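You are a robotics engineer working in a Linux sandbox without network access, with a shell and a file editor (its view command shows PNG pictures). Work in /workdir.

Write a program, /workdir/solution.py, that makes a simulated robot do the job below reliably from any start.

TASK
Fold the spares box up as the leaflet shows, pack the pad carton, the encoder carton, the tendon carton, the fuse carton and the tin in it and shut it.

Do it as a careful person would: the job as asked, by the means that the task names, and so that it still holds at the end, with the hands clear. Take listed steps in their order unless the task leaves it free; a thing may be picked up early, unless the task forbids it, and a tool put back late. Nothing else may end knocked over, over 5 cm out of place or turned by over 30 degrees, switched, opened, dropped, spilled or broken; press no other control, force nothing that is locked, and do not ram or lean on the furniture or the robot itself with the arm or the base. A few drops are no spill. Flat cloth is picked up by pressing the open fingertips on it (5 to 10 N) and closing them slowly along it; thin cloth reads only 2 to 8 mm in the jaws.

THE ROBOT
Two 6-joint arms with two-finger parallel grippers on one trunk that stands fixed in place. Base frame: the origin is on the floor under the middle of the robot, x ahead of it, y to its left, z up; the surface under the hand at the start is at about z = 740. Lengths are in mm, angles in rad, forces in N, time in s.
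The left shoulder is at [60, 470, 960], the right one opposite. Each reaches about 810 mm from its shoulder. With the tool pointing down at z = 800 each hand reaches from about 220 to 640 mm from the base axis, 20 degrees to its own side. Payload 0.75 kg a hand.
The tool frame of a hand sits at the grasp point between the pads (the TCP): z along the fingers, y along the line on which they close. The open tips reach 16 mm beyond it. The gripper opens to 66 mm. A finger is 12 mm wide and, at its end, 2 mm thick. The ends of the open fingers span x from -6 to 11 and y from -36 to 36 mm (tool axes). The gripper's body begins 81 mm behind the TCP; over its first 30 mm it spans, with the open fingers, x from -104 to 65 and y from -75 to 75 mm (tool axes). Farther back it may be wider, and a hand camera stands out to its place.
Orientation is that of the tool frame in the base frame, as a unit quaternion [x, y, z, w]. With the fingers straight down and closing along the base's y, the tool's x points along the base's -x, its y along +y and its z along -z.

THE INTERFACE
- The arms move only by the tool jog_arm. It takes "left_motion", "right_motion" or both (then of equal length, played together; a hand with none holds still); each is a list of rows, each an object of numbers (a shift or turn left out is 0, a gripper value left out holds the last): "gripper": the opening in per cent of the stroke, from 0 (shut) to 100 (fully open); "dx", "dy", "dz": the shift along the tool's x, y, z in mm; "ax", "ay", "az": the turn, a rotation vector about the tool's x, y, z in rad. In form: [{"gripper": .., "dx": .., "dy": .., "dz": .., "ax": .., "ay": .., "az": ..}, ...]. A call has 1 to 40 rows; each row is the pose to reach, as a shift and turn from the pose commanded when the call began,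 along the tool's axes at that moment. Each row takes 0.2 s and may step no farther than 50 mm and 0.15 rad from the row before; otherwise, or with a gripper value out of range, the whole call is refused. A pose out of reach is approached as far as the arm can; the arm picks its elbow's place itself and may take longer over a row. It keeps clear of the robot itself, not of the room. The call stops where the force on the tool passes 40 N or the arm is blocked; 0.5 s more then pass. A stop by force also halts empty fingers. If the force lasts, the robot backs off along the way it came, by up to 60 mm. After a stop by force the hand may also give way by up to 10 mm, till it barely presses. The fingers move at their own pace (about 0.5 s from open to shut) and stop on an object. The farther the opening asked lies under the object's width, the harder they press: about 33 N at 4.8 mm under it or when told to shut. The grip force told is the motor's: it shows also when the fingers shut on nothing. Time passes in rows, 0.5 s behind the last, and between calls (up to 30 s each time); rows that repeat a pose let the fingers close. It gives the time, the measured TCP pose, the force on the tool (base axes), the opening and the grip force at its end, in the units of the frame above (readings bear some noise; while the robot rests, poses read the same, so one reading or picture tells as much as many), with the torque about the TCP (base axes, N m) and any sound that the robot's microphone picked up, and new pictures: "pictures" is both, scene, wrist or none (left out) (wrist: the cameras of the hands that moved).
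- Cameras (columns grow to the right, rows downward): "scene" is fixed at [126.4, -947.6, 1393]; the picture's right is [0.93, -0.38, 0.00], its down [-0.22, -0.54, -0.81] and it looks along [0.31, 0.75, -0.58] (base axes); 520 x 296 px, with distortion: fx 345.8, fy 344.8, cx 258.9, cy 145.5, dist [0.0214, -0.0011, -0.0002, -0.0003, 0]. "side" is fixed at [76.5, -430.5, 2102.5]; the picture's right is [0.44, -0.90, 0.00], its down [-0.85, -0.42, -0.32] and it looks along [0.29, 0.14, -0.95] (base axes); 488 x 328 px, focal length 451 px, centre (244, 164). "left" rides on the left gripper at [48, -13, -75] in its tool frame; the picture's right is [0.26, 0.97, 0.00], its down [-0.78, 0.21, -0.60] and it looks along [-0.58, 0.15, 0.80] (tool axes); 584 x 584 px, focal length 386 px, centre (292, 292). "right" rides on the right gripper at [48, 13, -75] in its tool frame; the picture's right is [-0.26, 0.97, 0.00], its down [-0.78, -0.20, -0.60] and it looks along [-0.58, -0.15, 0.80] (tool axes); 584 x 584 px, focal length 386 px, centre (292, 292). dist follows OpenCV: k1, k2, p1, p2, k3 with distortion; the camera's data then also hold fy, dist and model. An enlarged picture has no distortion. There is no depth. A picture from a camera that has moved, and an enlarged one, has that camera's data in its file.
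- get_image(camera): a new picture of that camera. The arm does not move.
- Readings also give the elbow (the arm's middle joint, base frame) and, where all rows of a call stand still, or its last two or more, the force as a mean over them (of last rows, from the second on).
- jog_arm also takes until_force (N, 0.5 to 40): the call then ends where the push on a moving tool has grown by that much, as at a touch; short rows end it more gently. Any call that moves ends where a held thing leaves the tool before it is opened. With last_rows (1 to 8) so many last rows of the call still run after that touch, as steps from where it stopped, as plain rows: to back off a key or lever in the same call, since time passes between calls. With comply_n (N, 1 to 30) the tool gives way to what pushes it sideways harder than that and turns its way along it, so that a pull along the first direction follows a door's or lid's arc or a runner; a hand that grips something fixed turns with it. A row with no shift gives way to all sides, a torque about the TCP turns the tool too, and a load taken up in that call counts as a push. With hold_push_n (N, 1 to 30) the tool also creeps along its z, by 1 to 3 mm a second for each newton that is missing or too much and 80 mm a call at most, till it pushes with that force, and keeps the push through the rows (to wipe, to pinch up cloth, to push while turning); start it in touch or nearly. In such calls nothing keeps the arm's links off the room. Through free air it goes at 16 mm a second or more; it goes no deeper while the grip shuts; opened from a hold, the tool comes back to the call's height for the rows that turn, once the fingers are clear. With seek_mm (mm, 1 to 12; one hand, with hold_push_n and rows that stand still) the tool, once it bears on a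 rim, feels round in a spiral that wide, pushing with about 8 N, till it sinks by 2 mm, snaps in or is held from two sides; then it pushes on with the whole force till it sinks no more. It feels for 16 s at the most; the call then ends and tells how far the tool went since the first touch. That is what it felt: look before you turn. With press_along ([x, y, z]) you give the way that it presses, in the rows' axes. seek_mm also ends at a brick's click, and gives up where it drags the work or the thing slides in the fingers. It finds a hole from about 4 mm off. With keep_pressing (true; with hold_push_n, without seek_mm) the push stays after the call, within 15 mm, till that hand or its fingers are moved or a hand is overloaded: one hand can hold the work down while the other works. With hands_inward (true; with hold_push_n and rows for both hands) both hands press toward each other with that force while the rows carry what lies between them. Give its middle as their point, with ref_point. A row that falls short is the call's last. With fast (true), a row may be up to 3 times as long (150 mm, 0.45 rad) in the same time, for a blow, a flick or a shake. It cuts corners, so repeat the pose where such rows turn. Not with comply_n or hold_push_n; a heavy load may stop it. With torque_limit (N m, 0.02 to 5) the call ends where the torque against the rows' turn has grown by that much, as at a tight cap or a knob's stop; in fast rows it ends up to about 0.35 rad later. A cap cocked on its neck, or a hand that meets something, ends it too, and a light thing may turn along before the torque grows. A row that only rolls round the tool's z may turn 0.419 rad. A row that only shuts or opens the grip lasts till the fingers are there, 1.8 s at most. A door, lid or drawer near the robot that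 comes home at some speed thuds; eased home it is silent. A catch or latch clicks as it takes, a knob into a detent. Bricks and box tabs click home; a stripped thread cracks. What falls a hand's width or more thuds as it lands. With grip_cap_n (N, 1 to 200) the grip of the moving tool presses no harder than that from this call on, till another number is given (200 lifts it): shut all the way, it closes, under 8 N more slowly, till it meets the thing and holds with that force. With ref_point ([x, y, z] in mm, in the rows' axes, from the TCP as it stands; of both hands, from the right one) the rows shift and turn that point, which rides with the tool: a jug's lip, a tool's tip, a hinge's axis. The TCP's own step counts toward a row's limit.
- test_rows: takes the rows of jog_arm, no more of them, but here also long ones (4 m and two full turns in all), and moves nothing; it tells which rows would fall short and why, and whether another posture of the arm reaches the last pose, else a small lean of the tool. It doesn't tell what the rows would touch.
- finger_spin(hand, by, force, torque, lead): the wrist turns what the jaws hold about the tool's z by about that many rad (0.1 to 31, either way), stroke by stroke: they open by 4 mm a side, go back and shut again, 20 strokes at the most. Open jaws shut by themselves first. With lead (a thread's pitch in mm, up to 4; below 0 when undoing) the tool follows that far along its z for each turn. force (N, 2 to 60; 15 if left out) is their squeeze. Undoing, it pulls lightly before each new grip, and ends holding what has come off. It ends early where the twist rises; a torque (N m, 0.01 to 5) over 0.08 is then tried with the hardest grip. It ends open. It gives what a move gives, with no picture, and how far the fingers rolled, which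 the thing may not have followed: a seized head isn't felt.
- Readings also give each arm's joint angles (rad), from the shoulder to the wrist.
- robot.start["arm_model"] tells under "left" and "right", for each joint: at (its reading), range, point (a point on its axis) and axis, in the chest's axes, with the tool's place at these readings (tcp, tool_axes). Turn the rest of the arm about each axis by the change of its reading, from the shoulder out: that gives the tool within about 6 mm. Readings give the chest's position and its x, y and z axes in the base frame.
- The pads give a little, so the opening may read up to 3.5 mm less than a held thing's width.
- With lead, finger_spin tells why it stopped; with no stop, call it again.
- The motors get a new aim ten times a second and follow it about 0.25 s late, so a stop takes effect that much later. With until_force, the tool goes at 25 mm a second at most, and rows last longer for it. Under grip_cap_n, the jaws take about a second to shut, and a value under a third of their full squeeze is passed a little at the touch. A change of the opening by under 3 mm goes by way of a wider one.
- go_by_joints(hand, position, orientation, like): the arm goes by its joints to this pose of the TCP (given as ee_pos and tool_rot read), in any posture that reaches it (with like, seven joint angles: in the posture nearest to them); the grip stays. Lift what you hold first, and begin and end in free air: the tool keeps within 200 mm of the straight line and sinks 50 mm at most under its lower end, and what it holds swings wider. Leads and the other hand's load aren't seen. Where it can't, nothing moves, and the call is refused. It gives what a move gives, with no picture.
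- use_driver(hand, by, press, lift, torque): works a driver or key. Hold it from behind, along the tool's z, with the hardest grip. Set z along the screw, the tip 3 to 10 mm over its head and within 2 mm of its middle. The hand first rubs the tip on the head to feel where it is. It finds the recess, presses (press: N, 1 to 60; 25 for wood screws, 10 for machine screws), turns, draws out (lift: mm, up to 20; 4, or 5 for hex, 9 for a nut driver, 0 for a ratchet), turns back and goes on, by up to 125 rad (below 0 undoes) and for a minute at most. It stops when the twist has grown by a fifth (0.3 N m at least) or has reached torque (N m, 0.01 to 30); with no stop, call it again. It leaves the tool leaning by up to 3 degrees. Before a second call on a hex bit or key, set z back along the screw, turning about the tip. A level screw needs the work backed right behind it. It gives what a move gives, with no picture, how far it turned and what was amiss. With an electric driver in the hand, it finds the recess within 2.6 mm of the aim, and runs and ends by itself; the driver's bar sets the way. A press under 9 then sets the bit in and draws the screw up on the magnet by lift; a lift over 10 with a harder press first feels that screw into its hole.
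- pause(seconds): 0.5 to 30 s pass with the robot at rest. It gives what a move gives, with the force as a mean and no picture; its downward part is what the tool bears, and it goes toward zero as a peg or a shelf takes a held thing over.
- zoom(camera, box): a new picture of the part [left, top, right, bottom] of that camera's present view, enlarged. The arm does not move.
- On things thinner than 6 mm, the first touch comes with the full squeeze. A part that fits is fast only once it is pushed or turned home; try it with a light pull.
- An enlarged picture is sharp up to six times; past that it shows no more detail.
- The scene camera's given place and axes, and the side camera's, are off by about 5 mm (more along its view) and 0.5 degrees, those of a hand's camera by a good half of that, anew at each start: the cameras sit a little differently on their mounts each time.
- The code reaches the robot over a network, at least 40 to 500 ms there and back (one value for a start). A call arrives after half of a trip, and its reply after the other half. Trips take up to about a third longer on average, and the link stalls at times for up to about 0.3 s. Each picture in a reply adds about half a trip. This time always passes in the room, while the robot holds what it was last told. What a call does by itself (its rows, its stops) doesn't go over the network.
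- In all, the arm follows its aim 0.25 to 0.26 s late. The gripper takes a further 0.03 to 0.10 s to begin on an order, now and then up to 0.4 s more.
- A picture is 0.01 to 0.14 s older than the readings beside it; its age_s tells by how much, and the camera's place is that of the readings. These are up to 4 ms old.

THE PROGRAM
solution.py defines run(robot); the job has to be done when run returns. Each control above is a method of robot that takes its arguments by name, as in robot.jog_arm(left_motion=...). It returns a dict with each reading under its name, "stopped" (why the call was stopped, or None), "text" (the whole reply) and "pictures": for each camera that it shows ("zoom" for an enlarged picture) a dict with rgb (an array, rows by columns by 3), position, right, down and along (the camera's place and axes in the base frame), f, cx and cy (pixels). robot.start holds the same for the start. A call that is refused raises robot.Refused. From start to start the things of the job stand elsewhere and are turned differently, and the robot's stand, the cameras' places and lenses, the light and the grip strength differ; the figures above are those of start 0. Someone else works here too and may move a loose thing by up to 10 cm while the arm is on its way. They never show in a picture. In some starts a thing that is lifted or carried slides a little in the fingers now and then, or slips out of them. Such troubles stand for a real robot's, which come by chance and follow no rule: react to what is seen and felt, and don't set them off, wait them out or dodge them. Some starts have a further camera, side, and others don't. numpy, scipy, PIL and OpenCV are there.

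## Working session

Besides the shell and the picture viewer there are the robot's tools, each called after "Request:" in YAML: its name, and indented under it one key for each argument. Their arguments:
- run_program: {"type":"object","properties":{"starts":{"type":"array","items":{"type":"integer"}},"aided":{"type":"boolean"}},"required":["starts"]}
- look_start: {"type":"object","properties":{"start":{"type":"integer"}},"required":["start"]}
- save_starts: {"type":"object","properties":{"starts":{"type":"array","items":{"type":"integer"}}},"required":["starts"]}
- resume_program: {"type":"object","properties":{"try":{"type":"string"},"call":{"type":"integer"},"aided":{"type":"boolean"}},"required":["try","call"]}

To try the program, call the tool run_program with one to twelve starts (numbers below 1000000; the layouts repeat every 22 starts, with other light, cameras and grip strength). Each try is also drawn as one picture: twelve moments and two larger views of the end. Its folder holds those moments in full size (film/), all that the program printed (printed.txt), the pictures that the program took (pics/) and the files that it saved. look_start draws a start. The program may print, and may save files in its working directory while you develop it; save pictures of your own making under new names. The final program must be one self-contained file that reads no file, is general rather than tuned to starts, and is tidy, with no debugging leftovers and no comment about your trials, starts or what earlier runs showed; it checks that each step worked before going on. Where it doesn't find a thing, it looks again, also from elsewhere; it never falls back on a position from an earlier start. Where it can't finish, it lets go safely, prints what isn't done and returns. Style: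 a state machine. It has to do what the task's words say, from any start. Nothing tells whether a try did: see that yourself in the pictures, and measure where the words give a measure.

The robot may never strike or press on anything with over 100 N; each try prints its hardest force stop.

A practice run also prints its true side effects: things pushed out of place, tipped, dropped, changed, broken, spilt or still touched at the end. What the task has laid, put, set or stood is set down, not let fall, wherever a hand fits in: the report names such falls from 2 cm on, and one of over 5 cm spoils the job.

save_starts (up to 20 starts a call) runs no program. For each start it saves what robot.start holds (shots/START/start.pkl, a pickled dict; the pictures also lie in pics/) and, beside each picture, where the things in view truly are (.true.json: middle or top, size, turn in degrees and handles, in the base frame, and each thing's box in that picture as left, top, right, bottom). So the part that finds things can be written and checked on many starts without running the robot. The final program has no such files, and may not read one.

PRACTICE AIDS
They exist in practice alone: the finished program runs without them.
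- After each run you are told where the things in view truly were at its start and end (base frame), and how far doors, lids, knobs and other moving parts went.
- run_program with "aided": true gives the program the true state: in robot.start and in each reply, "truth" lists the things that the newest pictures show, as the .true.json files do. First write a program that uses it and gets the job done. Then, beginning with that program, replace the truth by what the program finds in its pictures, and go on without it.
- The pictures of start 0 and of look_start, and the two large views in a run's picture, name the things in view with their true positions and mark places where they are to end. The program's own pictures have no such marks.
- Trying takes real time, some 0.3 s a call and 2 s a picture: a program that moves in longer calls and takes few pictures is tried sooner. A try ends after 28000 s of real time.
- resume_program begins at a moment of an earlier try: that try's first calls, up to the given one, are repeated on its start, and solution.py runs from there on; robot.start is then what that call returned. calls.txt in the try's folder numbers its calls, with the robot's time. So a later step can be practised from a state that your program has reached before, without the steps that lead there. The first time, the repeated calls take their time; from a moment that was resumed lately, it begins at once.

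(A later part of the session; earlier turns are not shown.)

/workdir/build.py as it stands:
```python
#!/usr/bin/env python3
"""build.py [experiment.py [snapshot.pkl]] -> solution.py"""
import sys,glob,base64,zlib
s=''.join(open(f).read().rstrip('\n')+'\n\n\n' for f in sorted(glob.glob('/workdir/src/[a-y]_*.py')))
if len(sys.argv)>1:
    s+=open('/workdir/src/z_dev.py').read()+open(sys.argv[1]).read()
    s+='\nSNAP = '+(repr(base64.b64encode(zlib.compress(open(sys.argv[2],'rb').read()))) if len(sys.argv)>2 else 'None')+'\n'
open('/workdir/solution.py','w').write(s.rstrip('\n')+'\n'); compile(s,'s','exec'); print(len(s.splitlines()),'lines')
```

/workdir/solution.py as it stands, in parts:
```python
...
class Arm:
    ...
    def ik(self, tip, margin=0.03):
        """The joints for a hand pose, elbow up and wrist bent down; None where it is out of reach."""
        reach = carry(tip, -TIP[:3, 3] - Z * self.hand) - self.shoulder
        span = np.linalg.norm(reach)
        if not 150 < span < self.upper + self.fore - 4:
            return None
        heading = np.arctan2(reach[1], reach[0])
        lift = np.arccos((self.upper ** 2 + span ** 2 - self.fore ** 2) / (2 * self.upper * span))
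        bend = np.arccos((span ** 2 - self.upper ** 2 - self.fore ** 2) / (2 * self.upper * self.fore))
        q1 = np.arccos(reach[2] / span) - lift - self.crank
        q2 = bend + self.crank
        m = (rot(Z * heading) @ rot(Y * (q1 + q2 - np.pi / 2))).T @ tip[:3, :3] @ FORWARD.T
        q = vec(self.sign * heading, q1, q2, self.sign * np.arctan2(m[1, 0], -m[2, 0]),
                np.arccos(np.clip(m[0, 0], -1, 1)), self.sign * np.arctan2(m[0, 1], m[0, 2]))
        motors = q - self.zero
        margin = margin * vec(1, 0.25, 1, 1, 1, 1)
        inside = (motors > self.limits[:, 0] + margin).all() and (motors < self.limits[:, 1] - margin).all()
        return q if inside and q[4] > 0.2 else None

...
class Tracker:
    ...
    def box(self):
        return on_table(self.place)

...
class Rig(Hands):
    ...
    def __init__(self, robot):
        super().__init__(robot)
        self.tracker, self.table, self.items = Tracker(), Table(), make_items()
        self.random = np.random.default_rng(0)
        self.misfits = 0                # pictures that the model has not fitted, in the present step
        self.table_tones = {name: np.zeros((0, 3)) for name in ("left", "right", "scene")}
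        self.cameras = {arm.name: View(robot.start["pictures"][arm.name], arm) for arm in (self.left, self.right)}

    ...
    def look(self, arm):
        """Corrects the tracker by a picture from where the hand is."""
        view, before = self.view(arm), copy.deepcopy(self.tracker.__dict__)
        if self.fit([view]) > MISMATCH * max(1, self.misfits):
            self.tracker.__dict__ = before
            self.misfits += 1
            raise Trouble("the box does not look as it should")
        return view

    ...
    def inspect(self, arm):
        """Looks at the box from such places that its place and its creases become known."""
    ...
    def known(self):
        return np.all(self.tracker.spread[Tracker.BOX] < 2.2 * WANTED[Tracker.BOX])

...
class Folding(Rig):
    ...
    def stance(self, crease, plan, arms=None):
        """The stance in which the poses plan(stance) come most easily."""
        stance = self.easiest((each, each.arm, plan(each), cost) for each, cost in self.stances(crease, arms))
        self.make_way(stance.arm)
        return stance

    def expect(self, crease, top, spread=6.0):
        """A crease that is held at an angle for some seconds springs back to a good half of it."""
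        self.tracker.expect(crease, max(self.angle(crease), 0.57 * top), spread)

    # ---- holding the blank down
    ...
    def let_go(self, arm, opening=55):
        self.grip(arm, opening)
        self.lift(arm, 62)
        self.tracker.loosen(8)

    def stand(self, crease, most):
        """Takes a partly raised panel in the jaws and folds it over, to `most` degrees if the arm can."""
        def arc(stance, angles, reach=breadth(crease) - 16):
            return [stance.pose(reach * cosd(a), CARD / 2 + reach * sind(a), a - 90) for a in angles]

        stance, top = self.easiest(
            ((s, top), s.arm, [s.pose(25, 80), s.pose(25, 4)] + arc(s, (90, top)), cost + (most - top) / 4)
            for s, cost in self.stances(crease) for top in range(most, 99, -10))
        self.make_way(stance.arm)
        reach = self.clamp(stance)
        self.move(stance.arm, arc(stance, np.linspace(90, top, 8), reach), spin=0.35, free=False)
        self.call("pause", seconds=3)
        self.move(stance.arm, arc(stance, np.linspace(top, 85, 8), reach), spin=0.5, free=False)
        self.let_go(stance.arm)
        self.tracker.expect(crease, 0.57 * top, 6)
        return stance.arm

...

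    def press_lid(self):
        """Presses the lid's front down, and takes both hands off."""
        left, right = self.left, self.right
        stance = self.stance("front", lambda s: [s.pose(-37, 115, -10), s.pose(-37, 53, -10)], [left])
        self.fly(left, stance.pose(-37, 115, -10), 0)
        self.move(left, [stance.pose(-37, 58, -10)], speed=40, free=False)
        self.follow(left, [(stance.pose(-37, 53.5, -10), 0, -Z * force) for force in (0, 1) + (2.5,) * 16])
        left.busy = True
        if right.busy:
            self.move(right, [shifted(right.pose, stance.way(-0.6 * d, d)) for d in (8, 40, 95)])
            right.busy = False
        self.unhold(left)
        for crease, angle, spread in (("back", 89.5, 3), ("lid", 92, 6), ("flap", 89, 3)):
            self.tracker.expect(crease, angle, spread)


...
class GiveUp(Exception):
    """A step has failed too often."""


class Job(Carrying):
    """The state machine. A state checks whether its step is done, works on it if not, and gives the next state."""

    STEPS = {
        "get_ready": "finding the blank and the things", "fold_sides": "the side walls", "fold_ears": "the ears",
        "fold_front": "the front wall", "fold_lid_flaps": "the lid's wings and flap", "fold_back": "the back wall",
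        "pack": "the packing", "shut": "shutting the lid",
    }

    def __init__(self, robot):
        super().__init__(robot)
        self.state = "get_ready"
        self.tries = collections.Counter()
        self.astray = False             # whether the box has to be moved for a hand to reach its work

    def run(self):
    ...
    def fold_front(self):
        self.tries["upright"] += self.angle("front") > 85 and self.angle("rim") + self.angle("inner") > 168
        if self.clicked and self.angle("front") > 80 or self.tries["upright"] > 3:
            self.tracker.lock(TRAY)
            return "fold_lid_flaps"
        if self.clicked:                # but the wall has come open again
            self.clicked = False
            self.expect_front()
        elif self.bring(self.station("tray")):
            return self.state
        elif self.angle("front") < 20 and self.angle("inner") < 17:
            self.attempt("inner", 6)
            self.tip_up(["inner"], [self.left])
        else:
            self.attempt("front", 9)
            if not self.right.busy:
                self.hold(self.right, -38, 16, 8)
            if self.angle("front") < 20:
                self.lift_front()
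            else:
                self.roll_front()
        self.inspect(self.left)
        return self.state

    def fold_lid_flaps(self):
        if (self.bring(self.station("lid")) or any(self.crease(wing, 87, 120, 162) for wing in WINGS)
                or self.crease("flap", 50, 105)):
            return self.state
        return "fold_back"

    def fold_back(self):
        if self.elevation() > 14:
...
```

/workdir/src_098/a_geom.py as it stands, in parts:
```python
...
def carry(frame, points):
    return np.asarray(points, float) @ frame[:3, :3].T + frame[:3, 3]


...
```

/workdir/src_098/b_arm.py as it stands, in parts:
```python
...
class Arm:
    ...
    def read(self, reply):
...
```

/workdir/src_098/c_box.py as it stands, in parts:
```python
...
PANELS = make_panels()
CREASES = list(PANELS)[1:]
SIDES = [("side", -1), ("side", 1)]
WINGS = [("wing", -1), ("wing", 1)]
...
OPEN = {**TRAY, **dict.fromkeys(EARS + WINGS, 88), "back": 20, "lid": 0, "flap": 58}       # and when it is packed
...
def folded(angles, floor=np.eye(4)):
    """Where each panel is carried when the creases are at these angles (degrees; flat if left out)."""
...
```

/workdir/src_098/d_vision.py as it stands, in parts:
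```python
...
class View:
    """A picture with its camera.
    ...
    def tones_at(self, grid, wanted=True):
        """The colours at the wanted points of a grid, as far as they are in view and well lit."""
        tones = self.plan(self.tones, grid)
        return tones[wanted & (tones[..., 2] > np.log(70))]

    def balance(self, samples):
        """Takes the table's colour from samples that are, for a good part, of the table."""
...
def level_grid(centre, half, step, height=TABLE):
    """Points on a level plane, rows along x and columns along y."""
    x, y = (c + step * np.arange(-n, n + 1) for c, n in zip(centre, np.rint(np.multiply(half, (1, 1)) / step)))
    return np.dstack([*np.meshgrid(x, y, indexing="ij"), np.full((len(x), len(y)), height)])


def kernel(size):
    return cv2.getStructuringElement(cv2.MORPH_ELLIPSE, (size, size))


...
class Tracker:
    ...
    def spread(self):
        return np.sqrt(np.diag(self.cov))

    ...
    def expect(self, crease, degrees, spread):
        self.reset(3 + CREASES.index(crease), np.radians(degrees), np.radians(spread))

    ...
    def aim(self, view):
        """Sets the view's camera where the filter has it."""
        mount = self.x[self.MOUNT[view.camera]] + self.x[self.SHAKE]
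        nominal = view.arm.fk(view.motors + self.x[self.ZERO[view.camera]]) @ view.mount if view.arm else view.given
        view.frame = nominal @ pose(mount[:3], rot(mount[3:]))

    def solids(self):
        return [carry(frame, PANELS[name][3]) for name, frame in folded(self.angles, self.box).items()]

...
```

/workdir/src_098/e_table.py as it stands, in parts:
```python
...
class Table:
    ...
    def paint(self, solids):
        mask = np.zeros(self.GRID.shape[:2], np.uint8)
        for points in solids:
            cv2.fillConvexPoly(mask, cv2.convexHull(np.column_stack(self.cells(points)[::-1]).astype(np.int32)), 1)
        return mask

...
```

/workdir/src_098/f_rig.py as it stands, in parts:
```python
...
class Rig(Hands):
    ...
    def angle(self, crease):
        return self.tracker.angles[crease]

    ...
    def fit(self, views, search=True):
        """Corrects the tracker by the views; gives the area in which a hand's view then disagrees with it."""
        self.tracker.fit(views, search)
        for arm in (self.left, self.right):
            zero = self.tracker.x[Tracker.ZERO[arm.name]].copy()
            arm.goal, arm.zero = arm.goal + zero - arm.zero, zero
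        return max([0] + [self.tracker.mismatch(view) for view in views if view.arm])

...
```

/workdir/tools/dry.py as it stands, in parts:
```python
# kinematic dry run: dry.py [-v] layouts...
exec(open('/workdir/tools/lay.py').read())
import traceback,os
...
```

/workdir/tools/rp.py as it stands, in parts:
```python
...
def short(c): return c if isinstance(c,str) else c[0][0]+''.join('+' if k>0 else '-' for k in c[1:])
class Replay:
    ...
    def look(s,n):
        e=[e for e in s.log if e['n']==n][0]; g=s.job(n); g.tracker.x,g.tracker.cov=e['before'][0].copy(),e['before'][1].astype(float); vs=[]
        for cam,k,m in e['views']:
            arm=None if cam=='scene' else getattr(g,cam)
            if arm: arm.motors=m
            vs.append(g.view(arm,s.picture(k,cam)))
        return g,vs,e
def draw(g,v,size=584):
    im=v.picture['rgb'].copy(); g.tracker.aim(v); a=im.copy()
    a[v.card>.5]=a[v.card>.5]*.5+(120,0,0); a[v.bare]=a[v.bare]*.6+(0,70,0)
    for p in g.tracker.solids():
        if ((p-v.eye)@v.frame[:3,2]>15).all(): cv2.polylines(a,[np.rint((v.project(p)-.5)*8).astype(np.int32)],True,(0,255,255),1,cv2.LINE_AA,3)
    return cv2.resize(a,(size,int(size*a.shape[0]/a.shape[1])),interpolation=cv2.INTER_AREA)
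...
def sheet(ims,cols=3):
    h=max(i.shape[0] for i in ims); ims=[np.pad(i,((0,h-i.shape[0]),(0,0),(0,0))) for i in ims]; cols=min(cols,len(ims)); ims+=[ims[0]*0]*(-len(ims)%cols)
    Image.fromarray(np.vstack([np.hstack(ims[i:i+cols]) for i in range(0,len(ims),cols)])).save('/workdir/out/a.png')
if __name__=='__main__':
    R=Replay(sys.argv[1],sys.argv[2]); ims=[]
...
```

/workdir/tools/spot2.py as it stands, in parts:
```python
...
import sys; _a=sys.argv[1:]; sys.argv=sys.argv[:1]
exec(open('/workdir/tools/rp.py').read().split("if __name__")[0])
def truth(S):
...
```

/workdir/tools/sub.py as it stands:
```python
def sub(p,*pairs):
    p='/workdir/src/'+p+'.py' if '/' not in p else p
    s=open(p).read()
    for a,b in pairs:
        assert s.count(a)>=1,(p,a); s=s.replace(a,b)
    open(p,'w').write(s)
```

View /workdir/out/a.png

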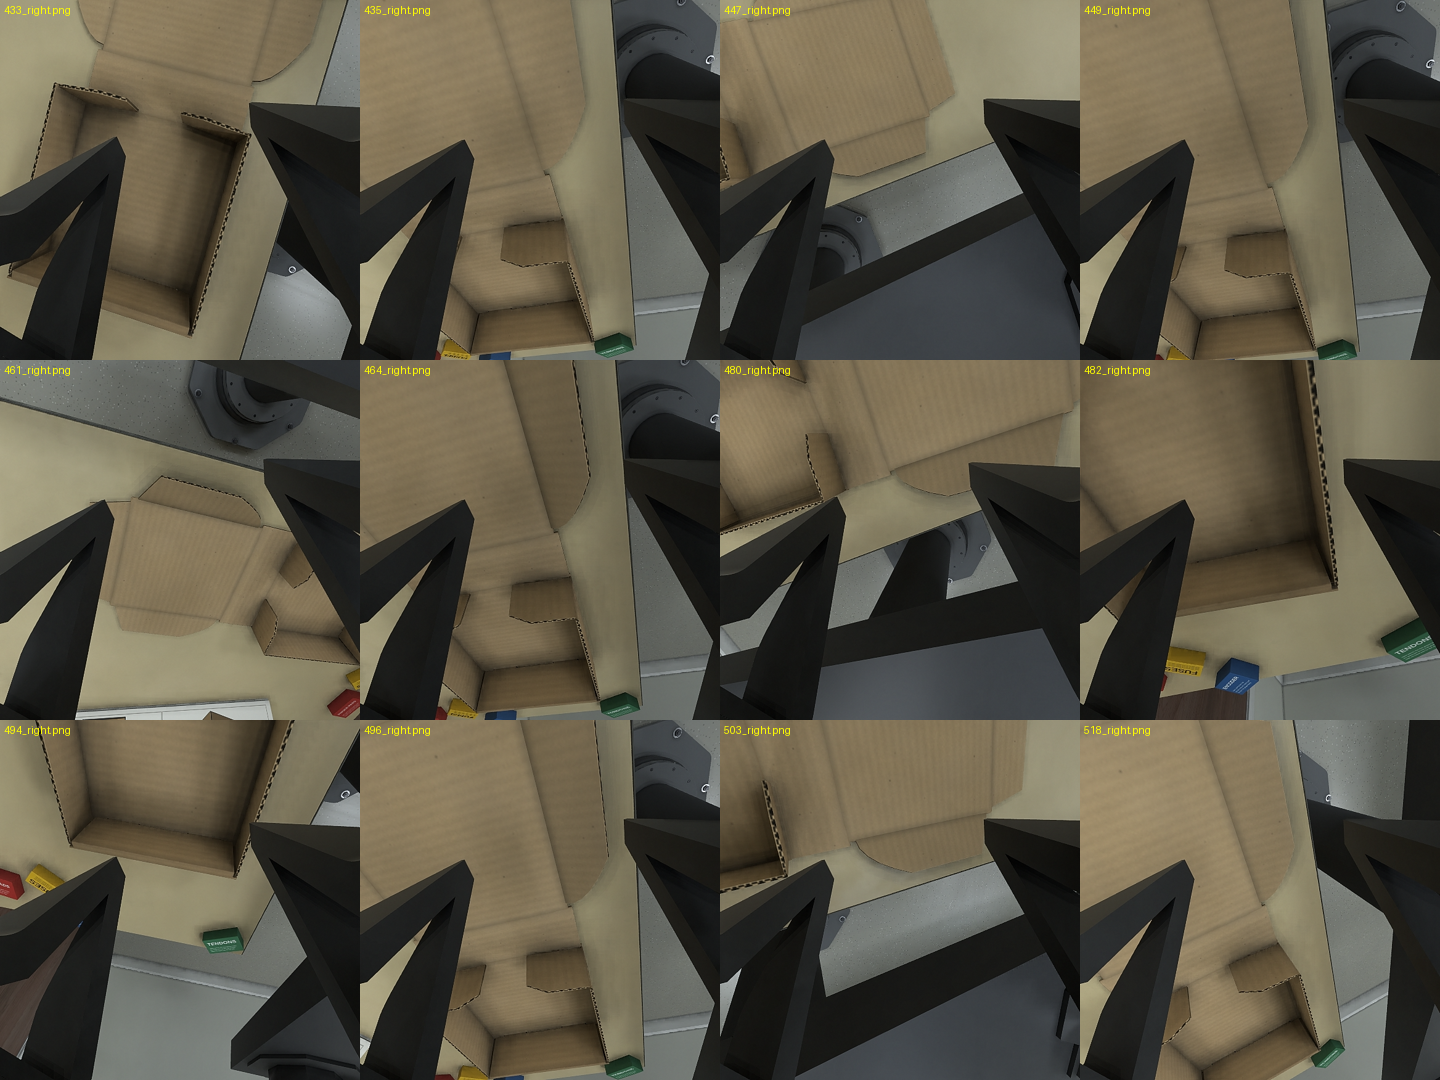

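```bash
cd /workdir && cat > tools/wide.py <<'E'
import sys; sys.path.insert(0,'/workdir/tools')
exec(open('/workdir/tools/rp.py').read().split("if __name__")[0])
import time
SP=float(sys.argv[1])
for start in sys.argv[2:]:
    R=Replay('096',start)
    for e in R.log:
        if len(e['views'])!=1 or e['views'][0][0]=='scene' or not e['search']: continue
        sp=np.degrees(np.sqrt(np.diag(e['before'][1]))); 
        for c in SIDES+WINGS+['flap']:
            i=3+CREASES.index(c)
            if sp[i]<5.9 or c not in e['truth'] or np.degrees(e['before'][0][3+CREASES.index('back')])>10: continue
            t=e['truth'][c]; m=np.degrees(e['before'][0][i]); out=f"{start} {e['n']} {short(c)} true {t:.0f} prior {m:.0f}~{sp[i]:.0f} old {np.degrees(e['after'][i])-t:+.0f} |"
            g,vs,_=R.look(e['n'])
            for mean in ([m] if sp[i]<7 else [68,92]):
                g.tracker.x,g.tracker.cov=e['before'][0].copy(),e['before'][1].astype(float)
                g.tracker.expect(c,mean,SP); t0=time.time(); g.tracker.fit(vs,True)
                out+=f" from {mean:.0f}: {g.angle(c)-t:+.0f}~{np.degrees(g.tracker.spread[i]):.1f} pl {np.abs(g.tracker.place-e['box'])[:2].max() if e['box'] is not None else 0:.0f}"+(' BAD' if abs(g.angle(c)-t)>4+2*np.degrees(g.tracker.spread[i]) else '')
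            print(out,flush=True)
E
export OMP_NUM_THREADS=1 OPENBLAS_NUM_THREADS=1
time (timeout 200 python3 tools/wide.py 25 132 133 134 137 142 143 > out/w1.txt & timeout 200 python3 tools/wide.py 25 144 146 147 150 152 > out/w2.txt; wait); cat out/w1.txt out/w2.txt | wc -l; grep -h BAD out/w1.txt out/w2.txt; echo; head -22 out/w1.txt
```

```text
191
134 158 s+ true 22 prior 18~12 old -2 | from 68: -1~0.6 pl 5 from 92: +32~1.4 pl 5 BAD

132 117 s- true 24 prior 18~12 old -0 | from 68: -0~0.4 pl 2 from 92: -0~0.4 pl 2
132 128 s- true 43 prior 42~12 old -0 | from 68: -0~0.4 pl 3 from 92: -0~0.4 pl 3
132 152 s- true 70 prior 71~6 old +3 | from 71: +3~0.2 pl 3
132 170 s- true 81 prior 84~6 old +0 | from 84: +0~0.3 pl 3
132 184 s+ true 23 prior 18~12 old -1 | from 68: -1~1.3 pl 3 from 92: -1~1.3 pl 3
132 196 s+ true 42 prior 40~12 old -0 | from 68: -0~0.4 pl 2 from 92: -0~0.4 pl 2
132 208 s+ true 73 prior 77~6 old +0 | from 77: +0~0.3 pl 2
132 216 s+ true 80 prior 84~6 old -0 | from 84: -0~0.3 pl 2
132 394 w- true 5 prior 18~12 old +1 | from 68: +1~2.6 pl 3 from 92: +1~2.6 pl 3
132 405 w- true 32 prior 24~12 old -0 | from 68: -0~0.4 pl 4 from 92: -0~0.4 pl 4
132 417 w- true 68 prior 68~6 old +0 | from 68: +0~0.3 pl 3
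132 425 w- true 89 prior 92~6 old +0 | from 92: +0~0.3 pl 3
132 436 w+ true 31 prior 18~12 old -1 | from 68: -1~0.4 pl 3 from 92: -1~0.4 pl 3
132 447 w+ true 60 prior 48~12 old +1 | from 68: +1~0.5 pl 4 from 92: +1~0.5 pl 4
132 455 w+ true 92 prior 92~6 old +0 | from 92: +0~0.2 pl 4
132 469 flap true 29 prior 18~12 old +1 | from 68: +1~0.7 pl 3 from 92: +1~0.7 pl 3
132 484 flap true 60 prior 60~6 old +1 | from 60: +1~0.4 pl 4
133 78 s- true 25 prior 18~12 old -0 | from 68: -0~0.5 pl 4 from 92: -0~0.5 pl 4
133 90 s- true 43 prior 42~12 old -0 | from 68: -0~0.4 pl 4 from 92: -0~0.4 pl 4
133 132 s- true 66 prior 71~6 old -1 | from 71: -1~0.3 pl 4
133 150 s- true 81 prior 84~6 old +1 | from 84: +1~0.3 pl 5
133 162 s+ true 27 prior 18~12 old -1 | from 68: -1~1.1 pl 3 from 92: -1~1.1 pl 3
real	1m9.220s
user	2m3.418s
sys	0m0.783s
```

```bash
cd /workdir && cat > tools/wide2.py <<'E'
import sys; sys.path.insert(0,'/workdir/tools')
exec(open('/workdir/tools/rp.py').read().split("if __name__")[0])
SP=float(sys.argv[1])
for start in sys.argv[2:]:
    R=Replay('096',start); T={}
    for e in R.log:
        T.update(e['truth'])
        back=np.degrees(e['after'][3+CREASES.index('back')]); flap=np.degrees(e['after'][3+CREASES.index('flap')])
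        if flap<50 or 40<back<80 or not e['search']: continue
        g,vs,_=R.look(e['n'])
        for w in WINGS: g.tracker.expect(w,g.angle(w),SP)
        g.tracker.fit(vs,True)
        out=f"{start} {e['n']} {g.state} {''.join(v.camera[0] for v in vs)} back {back:.0f} lid {g.angle('lid'):.0f}"
        for w in WINGS:
            s=np.degrees(g.tracker.spread[3+CREASES.index(w)]); out+=f" | {short(w)} {g.angle(w):.0f}~{s:.1f} ({T[w]:.0f})"+(' BAD' if abs(g.angle(w)-T[w])>6+2*s else '')
        print(out,flush=True)
E
export OMP_NUM_THREADS=1 OPENBLAS_NUM_THREADS=1
time ( (timeout 200 python3 tools/wide.py 32 134 143 146 150 > out/w1.txt;  timeout 200 python3 tools/wide2.py 32 132 133 134 137 > out/w3.txt) & timeout 200 python3 tools/wide2.py 32 142 143 144 146 147 150 152 > out/w2.txt; wait); wc -l out/w[123].txt; grep -h BAD out/w1.txt; echo; grep -h BAD out/w3.txt out/w2.txt; echo; grep ^142 out/w2.txt; sed -n 285,335p src/g_moves.py
```

```text
   71 out/w1.txt
  139 out/w2.txt
   67 out/w3.txt
  277 total
134 145 s- true 81 prior 84~6 old +4 | from 84: +12~1.9 pl 3 BAD

132 652 shut l back 88 lid 82 | w- 89~32.0 (89) | w+ 39~2.7 (91) BAD
132 668 shut srl back 87 lid 92 | w- 79~0.3 (89) BAD | w+ 77~0.5 (91) BAD
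132 669 shut l back 86 lid 91 | w- 79~0.3 (89) BAD | w+ 89~32.0 (91)
132 670 shut l back 86 lid 92 | w- 79~0.3 (89) BAD | w+ 89~32.0 (91)
132 671 shut l back 86 lid 92 | w- 79~0.3 (89) BAD | w+ 89~32.0 (91)
133 618 shut l back 90 lid 86 | w- 90~32.0 (89) | w+ 38~3.0 (92) BAD
133 646 shut srl back 87 lid 95 | w- 83~0.5 (89) | w+ 68~1.1 (92) BAD
134 614 shut l back 89 lid 83 | w- 90~32.0 (90) | w+ 43~2.8 (92) BAD
134 630 shut srl back 90 lid 89 | w- 82~0.2 (90) BAD | w+ 59~26.8 (92)
134 631 shut l back 90 lid 89 | w- 83~0.2 (90) BAD | w+ 91~32.0 (92)
134 632 shut l back 90 lid 89 | w- 83~0.3 (90) BAD | w+ 91~32.0 (92)
134 633 shut l back 90 lid 89 | w- 83~0.2 (90) BAD | w+ 91~32.0 (92)
137 625 shut l back 91 lid 83 | w- 87~32.0 (89) | w+ 44~2.7 (91) BAD
137 627 shut l back 90 lid 84 | w- 87~32.0 (89) | w+ 42~0.3 (91) BAD
137 641 shut srl back 88 lid 88 | w- 81~0.3 (89) BAD | w+ 58~0.5 (91) BAD
137 642 shut l back 88 lid 88 | w- 80~0.3 (89) BAD | w+ 90~32.0 (91)
137 643 shut l back 88 lid 88 | w- 80~0.3 (89) BAD | w+ 90~32.0 (91)
137 644 shut l back 88 lid 88 | w- 80~0.3 (89) BAD | w+ 90~32.0 (91)
142 620 pack r back 20 lid 1 | w- 80~0.7 (90) BAD | w+ 91~32.0 (92)
142 621 pack r back 20 lid 1 | w- 80~0.7 (90) BAD | w+ 92~32.0 (92)
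142 683 pack r back 20 lid -1 | w- 82~0.4 (90) BAD | w+ 92~32.0 (92)
142 684 pack r back 20 lid -1 | w- 82~0.4 (90) BAD | w+ 92~32.0 (92)
142 758 shut l back 89 lid 84 | w- 89~32.0 (90) | w+ 40~15.0 (91) BAD
142 761 shut l back 89 lid 85 | w- 75~2.7 (90) BAD | w+ 91~32.0 (91)
142 774 shut srl back 88 lid 90 | w- 85~0.2 (89) | w+ 42~0.7 (91) BAD
142 776 shut l back 88 lid 90 | w- 81~0.3 (89) BAD | w+ 88~32.0 (91)
143 670 shut l back 86 lid 83 | w- 87~32.0 (88) | w+ 46~2.8 (91) BAD
143 686 shut srl back 89 lid 86 | w- 80~0.3 (88) BAD | w+ 67~0.4 (91) BAD
143 687 shut l back 89 lid 87 | w- 81~0.3 (88) BAD | w+ 57~0.5 (91) BAD
143 688 shut l back 89 lid 86 | w- 81~0.3 (88) BAD | w+ 57~0.5 (91) BAD
143 689 shut l back 89 lid 86 | w- 81~0.3 (88) BAD | w+ 57~0.5 (91) BAD
143 701 shut srl back 88 lid 89 | w- 85~0.3 (88) | w+ 75~1.5 (91) BAD
143 703 shut l back 88 lid 89 | w- 80~0.3 (88) BAD | w+ 76~32.0 (91)
143 705 shut l back 88 lid 89 | w- 85~32.0 (88) | w+ 76~0.3 (90) BAD
144 760 shut l back 86 lid 89 | w- 88~32.0 (89) | w+ 51~14.4 (90) BAD
144 776 shut srl back 87 lid 91 | w- 81~1.2 (89) | w+ 82~0.2 (89) BAD
144 778 shut l back 86 lid 91 | w- 82~32.0 (89) | w+ 83~0.2 (89) BAD
144 779 shut l back 86 lid 92 | w- 82~32.0 (89) | w+ 83~0.2 (89) BAD
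146 625 shut l back 88 lid 52 | w- 91~32.0 (91) | w+ 111~1.6 (90) BAD
146 653 shut l back 88 lid 85 | w- 82~0.2 (90) BAD | w+ 90~32.0 (90)
146 668 shut srl back 88 lid 90 | w- 82~0.2 (90) BAD | w+ 54~1.1 (90) BAD
146 669 shut l back 88 lid 90 | w- 83~0.3 (90) BAD | w+ 89~32.0 (90)
146 670 shut l back 88 lid 90 | w- 83~0.3 (90) BAD | w+ 89~32.0 (90)
146 671 shut l back 88 lid 90 | w- 83~0.3 (90) BAD | w+ 89~32.0 (90)
147 689 shut l back 88 lid 85 | w- 76~0.3 (89) BAD | w+ 91~32.0 (91)
147 690 shut l back 89 lid 85 | w- 77~0.3 (89) BAD | w+ 91~32.0 (91)
147 703 shut srl back 87 lid 90 | w- 77~0.3 (89) BAD | w+ 80~0.3 (91) BAD
150 726 shut l back 88 lid 88 | w- 92~32.0 (90) | w+ 44~14.2 (90) BAD
150 741 shut srl back 88 lid 87 | w- 82~0.2 (90) BAD | w+ 71~0.9 (90) BAD
150 744 shut r back 88 lid 89 | w- 80~0.3 (90) BAD | w+ 90~32.0 (90)
150 745 shut r back 88 lid 89 | w- 80~0.3 (90) BAD | w+ 90~32.0 (90)
150 746 shut r back 88 lid 89 | w- 80~0.3 (90) BAD | w+ 90~32.0 (90)
152 680 shut srl back 87 lid 84 | w- 80~0.3 (90) BAD | w+ 71~1.0 (90) BAD

142 521 fold_lid_flaps r back -0 lid 0 | w- 89~0.4 (90) | w+ 92~0.3 (92)
142 524 fold_lid_flaps l back -0 lid 0 | w- 89~32.0 (90) | w+ 92~32.0 (92)
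142 528 fold_lid_flaps r back -0 lid 0 | w- 89~32.0 (90) | w+ 93~0.7 (92)
142 539 fold_back r back 20 lid 1 | w- 89~32.0 (90) | w+ 92~0.6 (92)
142 618 pack srl back 20 lid 0 | w- 89~0.3 (90) | w+ 91~0.2 (92)
142 620 pack r back 20 lid 1 | w- 80~0.7 (90) BAD | w+ 91~32.0 (92)
142 621 pack r back 20 lid 1 | w- 80~0.7 (90) BAD | w+ 92~32.0 (92)
142 622 pack r back 20 lid 1 | w- 76~11.3 (90) | w+ 92~32.0 (92)
142 625 pack r back 20 lid 1 | w- 90~32.0 (90) | w+ 92~32.0 (92)
142 633 pack r back 19 lid 1 | w- 92~0.9 (90) | w+ 92~32.0 (92)
142 640 pack srl back 19 lid 0 | w- 89~0.2 (90) | w+ 91~0.3 (92)
142 642 pack r back 19 lid 0 | w- 76~4.5 (90) | w+ 91~32.0 (92)
142 643 pack r back 19 lid 0 | w- 79~4.2 (90) | w+ 91~32.0 (92)
142 644 pack r back 19 lid 0 | w- 80~4.0 (90) | w+ 91~32.0 (92)
142 647 pack r back 19 lid 0 | w- 89~32.0 (90) | w+ 91~32.0 (92)
142 655 pack r back 20 lid 0 | w- 91~0.8 (90) | w+ 94~1.0 (92)
142 657 pack r back 20 lid -0 | w- 90~0.4 (90) | w+ 92~32.0 (92)
142 659 pack r back 20 lid -0 | w- 90~0.5 (90) | w+ 92~32.0 (92)
142 681 pack srl back 20 lid -1 | w- 89~0.3 (90) | w+ 92~0.3 (92)
142 683 pack r back 20 lid -1 | w- 82~0.4 (90) BAD | w+ 92~32.0 (92)
142 684 pack r back 20 lid -1 | w- 82~0.4 (90) BAD | w+ 92~32.0 (92)
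142 685 pack r back 20 lid -1 | w- 77~10.5 (90) | w+ 92~32.0 (92)
142 721 shut l back 20 lid -1 | w- 94~1.1 (90) | w+ 92~0.8 (92)
142 723 shut l back 20 lid -1 | w- 89~32.0 (90) | w+ 93~1.7 (92)
142 726 shut r back 19 lid -0 | w- 89~32.0 (90) | w+ 90~0.8 (92)
142 732 shut l back 90 lid 55 | w- 89~32.0 (90) | w+ 91~32.0 (92)
142 734 shut l back 89 lid 56 | w- 89~32.0 (90) | w+ 91~32.0 (92)
142 736 shut l back 91 lid 55 | w- 89~32.0 (90) | w+ 91~32.0 (92)
142 758 shut l back 89 lid 84 | w- 89~32.0 (90) | w+ 40~15.0 (91) BAD
142 760 shut l back 89 lid 85 | w- 89~32.0 (90) | w+ 91~32.0 (91)
142 761 shut l back 89 lid 85 | w- 75~2.7 (90) BAD | w+ 91~32.0 (91)
142 774 shut srl back 88 lid 90 | w- 85~0.2 (89) | w+ 42~0.7 (91) BAD
142 775 shut l back 88 lid 90 | w- 85~0.2 (89) | w+ 88~32.0 (91)
142 776 shut l back 88 lid 90 | w- 81~0.3 (89) BAD | w+ 88~32.0 (91)
142 777 shut l back 88 lid 90 | w- 85~0.2 (89) | w+ 88~32.0 (91)
    def fold_ear(self, arm, ear):
        """Takes an ear from above and turns it far in, round its upright crease."""
        _, side, end = ear
        top, start = 150, max(self.angle(ear), 0)

        def at(angle, z, out, pitch, roll):
            hand = hand_pose(((81.4 + out) * side, 127.2 * end, z), vec(0, end * sind(pitch), -cosd(pitch)), X)
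            hinge = turn(Z, np.radians(angle) * side * end, vec(81.4 * side, 83.2 * end, 0))
            return self.tracker.box @ hinge @ hand @ turn(Z, roll)

        way = self.easiest(
            (way, arm, [at(start, 85, 0, *way)] + [at(a, 32, 0, *way) for a in np.linspace(start, top, 5)],
             abs(way[0] - 5) / 8) for way in itertools.product((5, -5, 12, -12, 20, -20), ROLLS))
        splay = 42 * cosd(self.angle(("side", side))) * cosd(start)
        self.approach(arm, lambda: at(start, 85, splay, *way), 45)
        self.tracker.expect(ear, max(start, 45), 30)
        self.move(arm, [at(start, 32, splay, *way)], speed=70)
        self.follow(arm, [(at(start, 32, splay * share, *way), opening)
                          for share, opening in ((1, 30), (0.7, 15), (0.3, 0), (0, 0), (0, 0))])
        self.check_card(arm)
        self.move(arm, [at(a, 32.5, 0, *way) for a in np.linspace(start, top, 15)], speed=50, free=False)
        self.call("pause", seconds=3)
        self.move(arm, [at(a, 32, 0, *way) for a in np.linspace(top, 90, 5)], speed=50, free=False)
        self.let_go(arm, 25)
        self.tracker.expect(ear, 0.565 * top, 5)
        self.tracker.expect(("side", side), self.angle(("side", side)), 2)

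    def lift_front(self):
        """Takes the tipped-up inner wall in the jaws, creases it, and draws the front wall upright by it."""
        arm, width, lean = self.left, breadth("inner"), 25
        stance = self.stance("inner", lambda s: [s.pose(50, 78, -lean), s.pose(40, 2, -lean)]
                             + [s.holding(34, front=f, inner=i) for f, i in ((0, 80), (45, 40), (86, 5))], [arm])

        def depth():
            return min(24, (width * sind(self.angle("inner")) + 0.25) / cosd(lean))

        def opening_for(angle):
            return deep * np.tan(np.radians(90 - lean - angle)) + CARD * sind(lean + angle)

        def under(angle, opening, out=0.0, lift=0.0):
            edge = (out, lift + CARD / 2) + width * direction(angle) + CARD / 2 * direction(-lean)
            return stance.pose(*(edge - deep * direction(90 - lean)), -lean, -opening / 2)

        start, deep = min(self.angle("inner"), 60), depth()
        self.approach(arm, lambda: under(start, 40, 14, 75), 50)
        start, deep = min(self.angle("inner"), 60), depth()
        wide, out = min(STROKE, opening_for(start) + 20), deep * sind(lean) + 6
        self.tracker.expect("inner", 33, 15)
        self.move(arm, [under(start, wide, out, 14)], wide)
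        self.settle(arm, 2.5)
        self.move(arm, [under(start, wide, out, 3), under(start, wide, 2, 2)], speed=30)
real	1m35.719s
user	3m5.907s
sys	0m0.982s
```

```bash
cd /workdir; diff -rq src src_098; cmp solution.py out/solution_098.py
```

```text
(no output)
```

```bash
cd /workdir && export OMP_NUM_THREADS=1 OPENBLAS_NUM_THREADS=1 && grep -n "self\.expect(" src/[a-y]*.py; grep -h -B2 "held thing" runs/096_start*/say.txt | grep -v "held thing\|look\|^--" | awk '{print $1,$2,$3,$4}' | sed 's/[0-9.-]\+//g' | sort | uniq -c | sort -rn | head -8
cat > tools/stray.py <<'E'
import sys; sys.path.insert(0,'/workdir/tools')
exec(open('/workdir/tools/rp.py').read().split("if __name__")[0])
def shares(g,vs):
    out=[]
    for wing in WINGS:
        frames=folded({**g.tracker.angles,wing:0},g.tracker.box); o=''
        for v in vs:
            g.tracker.aim(v)
            m=v.paint([carry(frames[wing],PANELS[wing][3])])>cv2.dilate(v.paint(g.tracker.solids()),kernel(5))
            o+=f" {v.camera[0]} n={m.sum()} card={int(v.card[m].sum())} bare={v.bare[m].sum()}"
        out.append(o)
    return ' | '.join(out)
for start in '132 133 134 137 142 143 144 146 147 150 152'.split():
    R=Replay('096',start); e=[e for e in R.log if len(e['views'])==3][-1]
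    g,vs,_=R.look(e['n']); g.tracker.x=e['after'].copy(); print(start,shares(g,vs))
# the try whose wing stayed out, with the cameras as given
d='/workdir/runs/098_start165/pics/'; vs=[]
for n in ('831_scene','834_right','837_left'):
    p=json.load(open(d+n+'.json')); p['rgb']=np.array(Image.open(d+n+'.png').convert('RGB')); v=View(p)
    v.balance(v.tones_at(level_grid((435,-100),(185,300),6))); vs.append(v)
g.tracker.x[17:]=0; g.tracker.x[:3]=380,-34,np.radians(-3)
for c,a in {**OPEN,'back':88,'lid':91,'flap':86}.items(): g.tracker.expect(c,a,1)
print(165,shares(g,vs)); sheet([draw(g,v,480) for v in vs])
E
python3 tools/stray.py
```

```text
src/d_vision.py:203:                self.expect(crease, angle, max(spread, degrees if angle > 5 and crease != "rim" else degrees / 8))
src/d_vision.py:208:            self.expect(crease, angle, 0.05)
src/g_moves.py:247:        self.expect(crease, top)
     42  l at [
     21 F [  
     14  r free [other
     10  r [other w=
      6 F [  ]
      1  r at [
132  s n=186 card=0 bare=186 r n=6943 card=0 bare=6923 l n=5736 card=0 bare=5470 |  s n=153 card=0 bare=153 r n=11131 card=1441 bare=1970 l n=3410 card=0 bare=7
133  s n=198 card=0 bare=136 r n=11543 card=0 bare=6636 l n=8038 card=0 bare=7742 |  s n=191 card=0 bare=191 r n=5073 card=0 bare=5073 l n=3421 card=0 bare=182
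134  s n=86 card=0 bare=9 r n=8156 card=0 bare=8156 l n=9574 card=0 bare=9559 |  s n=214 card=0 bare=93 r n=5884 card=0 bare=4576 l n=4184 card=0 bare=0
137  s n=141 card=0 bare=141 r n=4666 card=0 bare=4664 l n=9706 card=0 bare=9297 |  s n=168 card=0 bare=91 r n=4721 card=0 bare=4632 l n=3869 card=0 bare=1794
142  s n=0 card=0 bare=0 r n=3702 card=1 bare=2341 l n=11252 card=100 bare=10692 |  s n=413 card=0 bare=343 r n=7157 card=0 bare=2944 l n=5007 card=0 bare=0
143  s n=276 card=0 bare=34 r n=6323 card=151 bare=5874 l n=5576 card=18 bare=3771 |  s n=244 card=0 bare=198 r n=6088 card=0 bare=4362 l n=0 card=0 bare=0
144  s n=104 card=0 bare=104 r n=2632 card=1 bare=1708 l n=1714 card=0 bare=0 |  s n=149 card=0 bare=77 r n=3455 card=0 bare=3244 l n=3578 card=3 bare=3215
146  s n=107 card=0 bare=107 r n=6177 card=0 bare=5145 l n=7480 card=5 bare=7329 |  s n=181 card=0 bare=81 r n=4484 card=0 bare=4484 l n=5497 card=0 bare=4554
147  s n=103 card=0 bare=103 r n=3515 card=0 bare=3303 l n=1664 card=0 bare=0 |  s n=264 card=0 bare=145 r n=2861 card=0 bare=2861 l n=2513 card=0 bare=2513
150  s n=262 card=0 bare=262 r n=5915 card=442 bare=4881 l n=15227 card=0 bare=14532 |  s n=201 card=0 bare=201 r n=5707 card=0 bare=4577 l n=5875 card=0 bare=5377
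152  s n=241 card=0 bare=241 r n=5718 card=0 bare=5592 l n=4713 card=0 bare=287 |  s n=225 card=0 bare=196 r n=3079 card=0 bare=3079 l n=7171 card=0 bare=7171
165  s n=254 card=148 bare=72 s n=5023 card=3640 bare=1190 s n=5373 card=5174 bare=115 |  s n=253 card=0 bare=6 s n=6735 card=677 bare=4901 s n=6767 card=0 bare=6722
```

View /workdir/out/a.png

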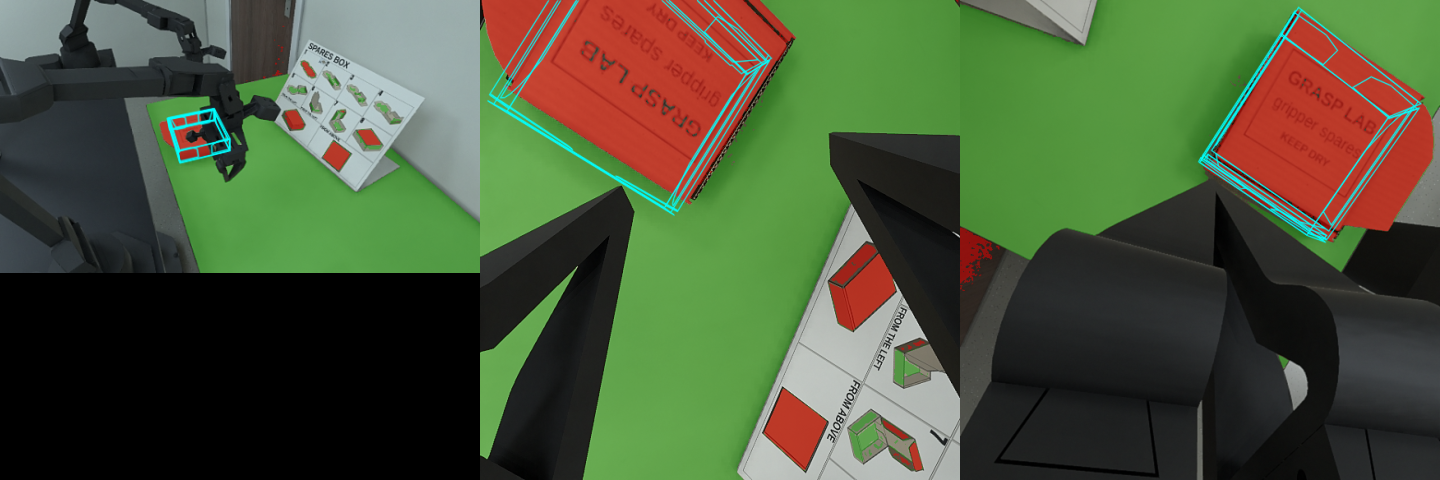

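```bash
cd /workdir && export OMP_NUM_THREADS=1 OPENBLAS_NUM_THREADS=1 && python3 - <<'E'
exec(open('/workdir/tools/sub.py').read())
sub('g_moves',
('''    def expect(self, crease, top, spread=6.0):
        """A crease that is held at an angle for some seconds springs back to a good half of it."""
        self.tracker.expect(crease, max(self.angle(crease), 0.57 * top), spread)
''','''    def expect(self, crease, top):
        """A crease held at an angle springs back to a good half of it, or much farther if the panel has slipped."""
        self.tracker.expect(crease, max(self.angle(crease), 0.57 * top), 25)
'''),
('''        self.let_go(stance.arm)
        self.tracker.expect(crease, 0.57 * top, 6)
''','''        self.let_go(stance.arm)
        self.expect(crease, top)
'''),
('''    def press_lid(self):''','''    def sticks_out(self, wing):
        """Whether the last survey shows card where a wing would lie that has stayed outside the shut box."""
        tracker, evidence = self.tracker, 0
        outside = carry(folded({**tracker.angles, wing: 0}, tracker.box)[wing], PANELS[wing][3])
        for view in self.surveyed:
            tracker.aim(view)
            beside = view.paint([outside]) > cv2.dilate(view.paint(tracker.solids()), kernel(5))
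            evidence += (view.card - view.bare - 0.2)[beside].sum()
        return evidence > 0

    def press_lid(self):'''))
sub('f_rig',
('''        self.table_tones = {''','''        self.surveyed = []              # the views of the last survey
        self.table_tones = {'''),
('''            tracker.__dict__ = before
        if not self.known():''','''            tracker.__dict__ = before
        self.surveyed = views
        if not self.known():'''))
sub('i_job',
('''"shut": "shutting the lid",
''','''"shut": "shutting the lid", "check_wings": "getting the lid's wings inside",
'''),
('''            return None
        if lid > 168''','''            return "check_wings"
        if lid > 168'''),
('''        self.inspect(self.left)
        return self.state


def run''','''        self.inspect(self.left)
        return self.state

    def check_wings(self):
        if any(self.sticks_out(wing) for wing in WINGS):
            raise GiveUp
        return None


def run'''),
('''"""A step has failed too often."""''','''"""A step has failed too often, or can't be made good."""'''))
E
./build.py; awk 'length>120' solution.py; diff out/solution_098.py solution.py; cat tools/dryall.sh; sed -n 1,60p tools/dry.py | cut -c1-220
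cat > tools/stray2.py <<'E'
import sys; sys.path.insert(0,'/workdir/tools')
exec(open('/workdir/tools/rp.py').read().split("if __name__")[0])
for start in '132 133 134 137 142 143 144 146 147 150 152'.split():
    R=Replay('096',start); e=[e for e in R.log if len(e['views'])==3][-1]
    g,g.surveyed,_=R.look(e['n']); g.tracker.x=e['after'].copy(); print(start,g.check_wings(),end='; ')
d='/workdir/runs/098_start165/pics/'; g.surveyed=[]
for n in ('831_scene','834_right','837_left'):
    p=json.load(open(d+n+'.json')); p['rgb']=np.array(Image.open(d+n+'.png').convert('RGB')); v=View(p)
    v.balance(v.tones_at(level_grid((435,-100),(185,300),6))); g.surveyed.append(v)
g.tracker.x[17:]=0; g.tracker.x[:3]=380,-34,np.radians(-3)
for c,a in {**OPEN,'back':88,'lid':91,'flap':86}.items(): g.tracker.expect(c,a,1)
print(165,[g.sticks_out(w) for w in WINGS])
E
python3 tools/stray2.py
```

```text
2460 lines
1026a1027
>         self.surveyed = []              # the views of the last survey
1217a1219
>         self.surveyed = views
1306,1308c1308,1310
<     def expect(self, crease, top, spread=6.0):
<         """A crease that is held at an angle for some seconds springs back to a good half of it."""
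<         self.tracker.expect(crease, max(self.angle(crease), 0.57 * top), spread)
---
>     def expect(self, crease, top):
>         """A crease held at an angle springs back to a good half of it, or much farther if the panel has slipped."""
>         self.tracker.expect(crease, max(self.angle(crease), 0.57 * top), 25)
1438c1440
<         self.tracker.expect(crease, 0.57 * top, 6)
---
>         self.expect(crease, top)
1804a1807,1816
>     def sticks_out(self, wing):
>         """Whether the last survey shows card where a wing would lie that has stayed outside the shut box."""
>         tracker, evidence = self.tracker, 0
>         outside = carry(folded({**tracker.angles, wing: 0}, tracker.box)[wing], PANELS[wing][3])
>         for view in self.surveyed:
>             tracker.aim(view)
>             beside = view.paint([outside]) > cv2.dilate(view.paint(tracker.solids()), kernel(5))
>             evidence += (view.card - view.bare - 0.2)[beside].sum()
>         return evidence > 0
> 
2113c2125
<     """A step has failed too often."""
---
>     """A step has failed too often, or can't be made good."""
2122c2134
<         "pack": "the packing", "shut": "shutting the lid",
---
>         "pack": "the packing", "shut": "shutting the lid", "check_wings": "getting the lid's wings inside",
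2420c2432
<             return None
---
>             return "check_wings"
2437a2450,2454
> 
>     def check_wings(self):
>         if any(self.sticks_out(wing) for wing in WINGS):
>             raise GiveUp
>         return None
#!/bin/bash
cd /workdir; export OMP_NUM_THREADS=1 OPENBLAS_NUM_THREADS=1
(python3 tools/dry.py 0 1 2 3 4 5 6 7 8 9 10 > out/d1.txt &  python3 tools/dry.py 11 12 13 14 15 16 17 18 19 20 21 > out/d2.txt; wait); cat out/d1.txt out/d2.txt | cut -c1-260 | uniq | grep -v "^Not done" | sed 's/The box is folded, packed and shut./OK/' | paste -sd' ' | sed 's/== /\n/g'
# kinematic dry run: dry.py [-v] layouts...
exec(open('/workdir/tools/lay.py').read())
import traceback,os
V='-v' in sys.argv; JIG=int(os.environ.get('JIG',0))
class Fake:
    class Refused(Exception): pass
    def __init__(s,S): s.start=start(S)
class Dry(Job):
    rows=0; worst=0
    def note(g,*a):
        if V: print('  ',*a)
    def call(g,*a,**k): return {}
    def anchor(g,arm): arm.told=arm.tcp
    def play(g,arm,track,free=True,**o):
        arm.force=20; arm.told=arm.tcp; g.rows+=len(track)+2.5; arm.goal,arm.opening,_=track[-1]; arm.motors=arm.goal.copy(); arm.width=max(arm.opening,2)
    def check_card(g,arm): pass
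    def check_load(g,grasp): grasp.arm.width=grasp.width
    def look(g,arm):
        g.rows+=12; k=g.tracker; k.reset(k.BOX,k.x[k.BOX],WANTED[k.BOX]/2)
    def sight(g,arm,item): g.rows+=12; return 0
    def survey(g): pass
    def press_rim(g): super().press_rim(); g.clicked=True
    def check_contents(g): return True
    def easiest(g,plans):
        plans=list(plans); c=super().easiest(plans); p=[p for p in plans if p[0] is c][0]; st=p[1].strain(p[2]); room=min(gap(h,BODY,g.obstacles(p[1],planning=True)) for h in p[2])
        s=c[0] if isinstance(c,tuple) else c
        t=f"{g.op} {p[1].name[0]} {(s.crease,s.station,round(s.roll)) if isinstance(s,Stance) else ''} {c[1] if isinstance(c,tuple) else ''} strain {st:.1f} room {room:.0f}"
        g.note(t)
        if st>4.5 or room<(3 if g.op=='roll_front' else 7) or (g.op=='tip_up' and c[1]<38): g.odd.append(t)
        return c
    def transfer(g,gr,pl,into):
        item=gr.item; c=gr.arm.strain([gr.at(item.place,0)])+gr.arm.strain([gr.at(pl,0)]); t=f"{item.name[:3]} {gr.arm.name[0]} lean {gr.cost*15:.0f} {np.round(item.place[:2])}->{np.round(pl[:2])} cost {c:.0f}"; g.note(t
        if c>12: g.odd.append(t)
        super().transfer(gr,pl,into)
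    def drag(g,t,pl):
        g.odd.append(f'DRAG {g.state} {t.item.name[:3]} {t.arm.name[0]} {np.round(t.item.place[:2])}->{np.round(pl[:2])}'); super().drag(t,pl)
    def make_room(g,items):
        r=super().make_room(items); g.odd.append(f'ROOM {r} {np.round(g.tracker.place)} {[np.round(i.place[:2]) for i in items]}'); return r
    def search(g,item): raise GiveUp
    def pack(g):
        if JIG and not g.tries['jig']:
            g.tries['jig']=1; r=np.random.default_rng(JIG+S)
            for it in g.items:
                for _ in range(30):
                    a=r.uniform(0,7); p=it.place+vec(90*np.cos(a),90*np.sin(a),r.normal()*.5)*(r.random()<.5)
                    taken=g.table.paint(g.tracker.solids()+[o.points() for o in g.items if o is not it])
                    if g.table.room(taken)[g.table.cells(it.points(p))].min()>8 and p[0]<690: it.place=p; break
        return super().pack()
    def get_ready(g):
        st=g.robot.start; T=g.T; t=T['spares box']; k=g.tracker; k.reset(k.PLACE,(*t['centre'][:2],wrap(np.radians(t['yaw']+180))),(1,1,.005)); k.reset(k.RIG,0,np.r_[[1e-4]*12,[.1,.1,.1,1e-4,1e-4,1e-4]*2,[6,6,6,.008,.008
        v=g.view(picture=st['pictures']['scene']); k.fit([v],False); g.table.note(v,k.box)
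        for a in (g.left,g.right):
            try: g.table.note(g.view(a,st['pictures'][a.name]),k.box)
            except Trouble: pass
        k.fix_rig()
        for it in g.items: g.lay(it,vec(*T[it.name]['centre'][:2],np.radians(T[it.name]['yaw'])))
        for a in (g.right,g.left): g.rest(a,margin=60)
        return 'fold_sides'
def _op(name):
    def f(g,*a,**k): g.op=name; return getattr(Job,name)(g,*a,**k)
132 None; 133 None; 134 None; 137 None; 142 None; 143 None; 144 None; 146 None; 147 None; 150 None; 152 None; 165 [np.True_, np.False_]
```

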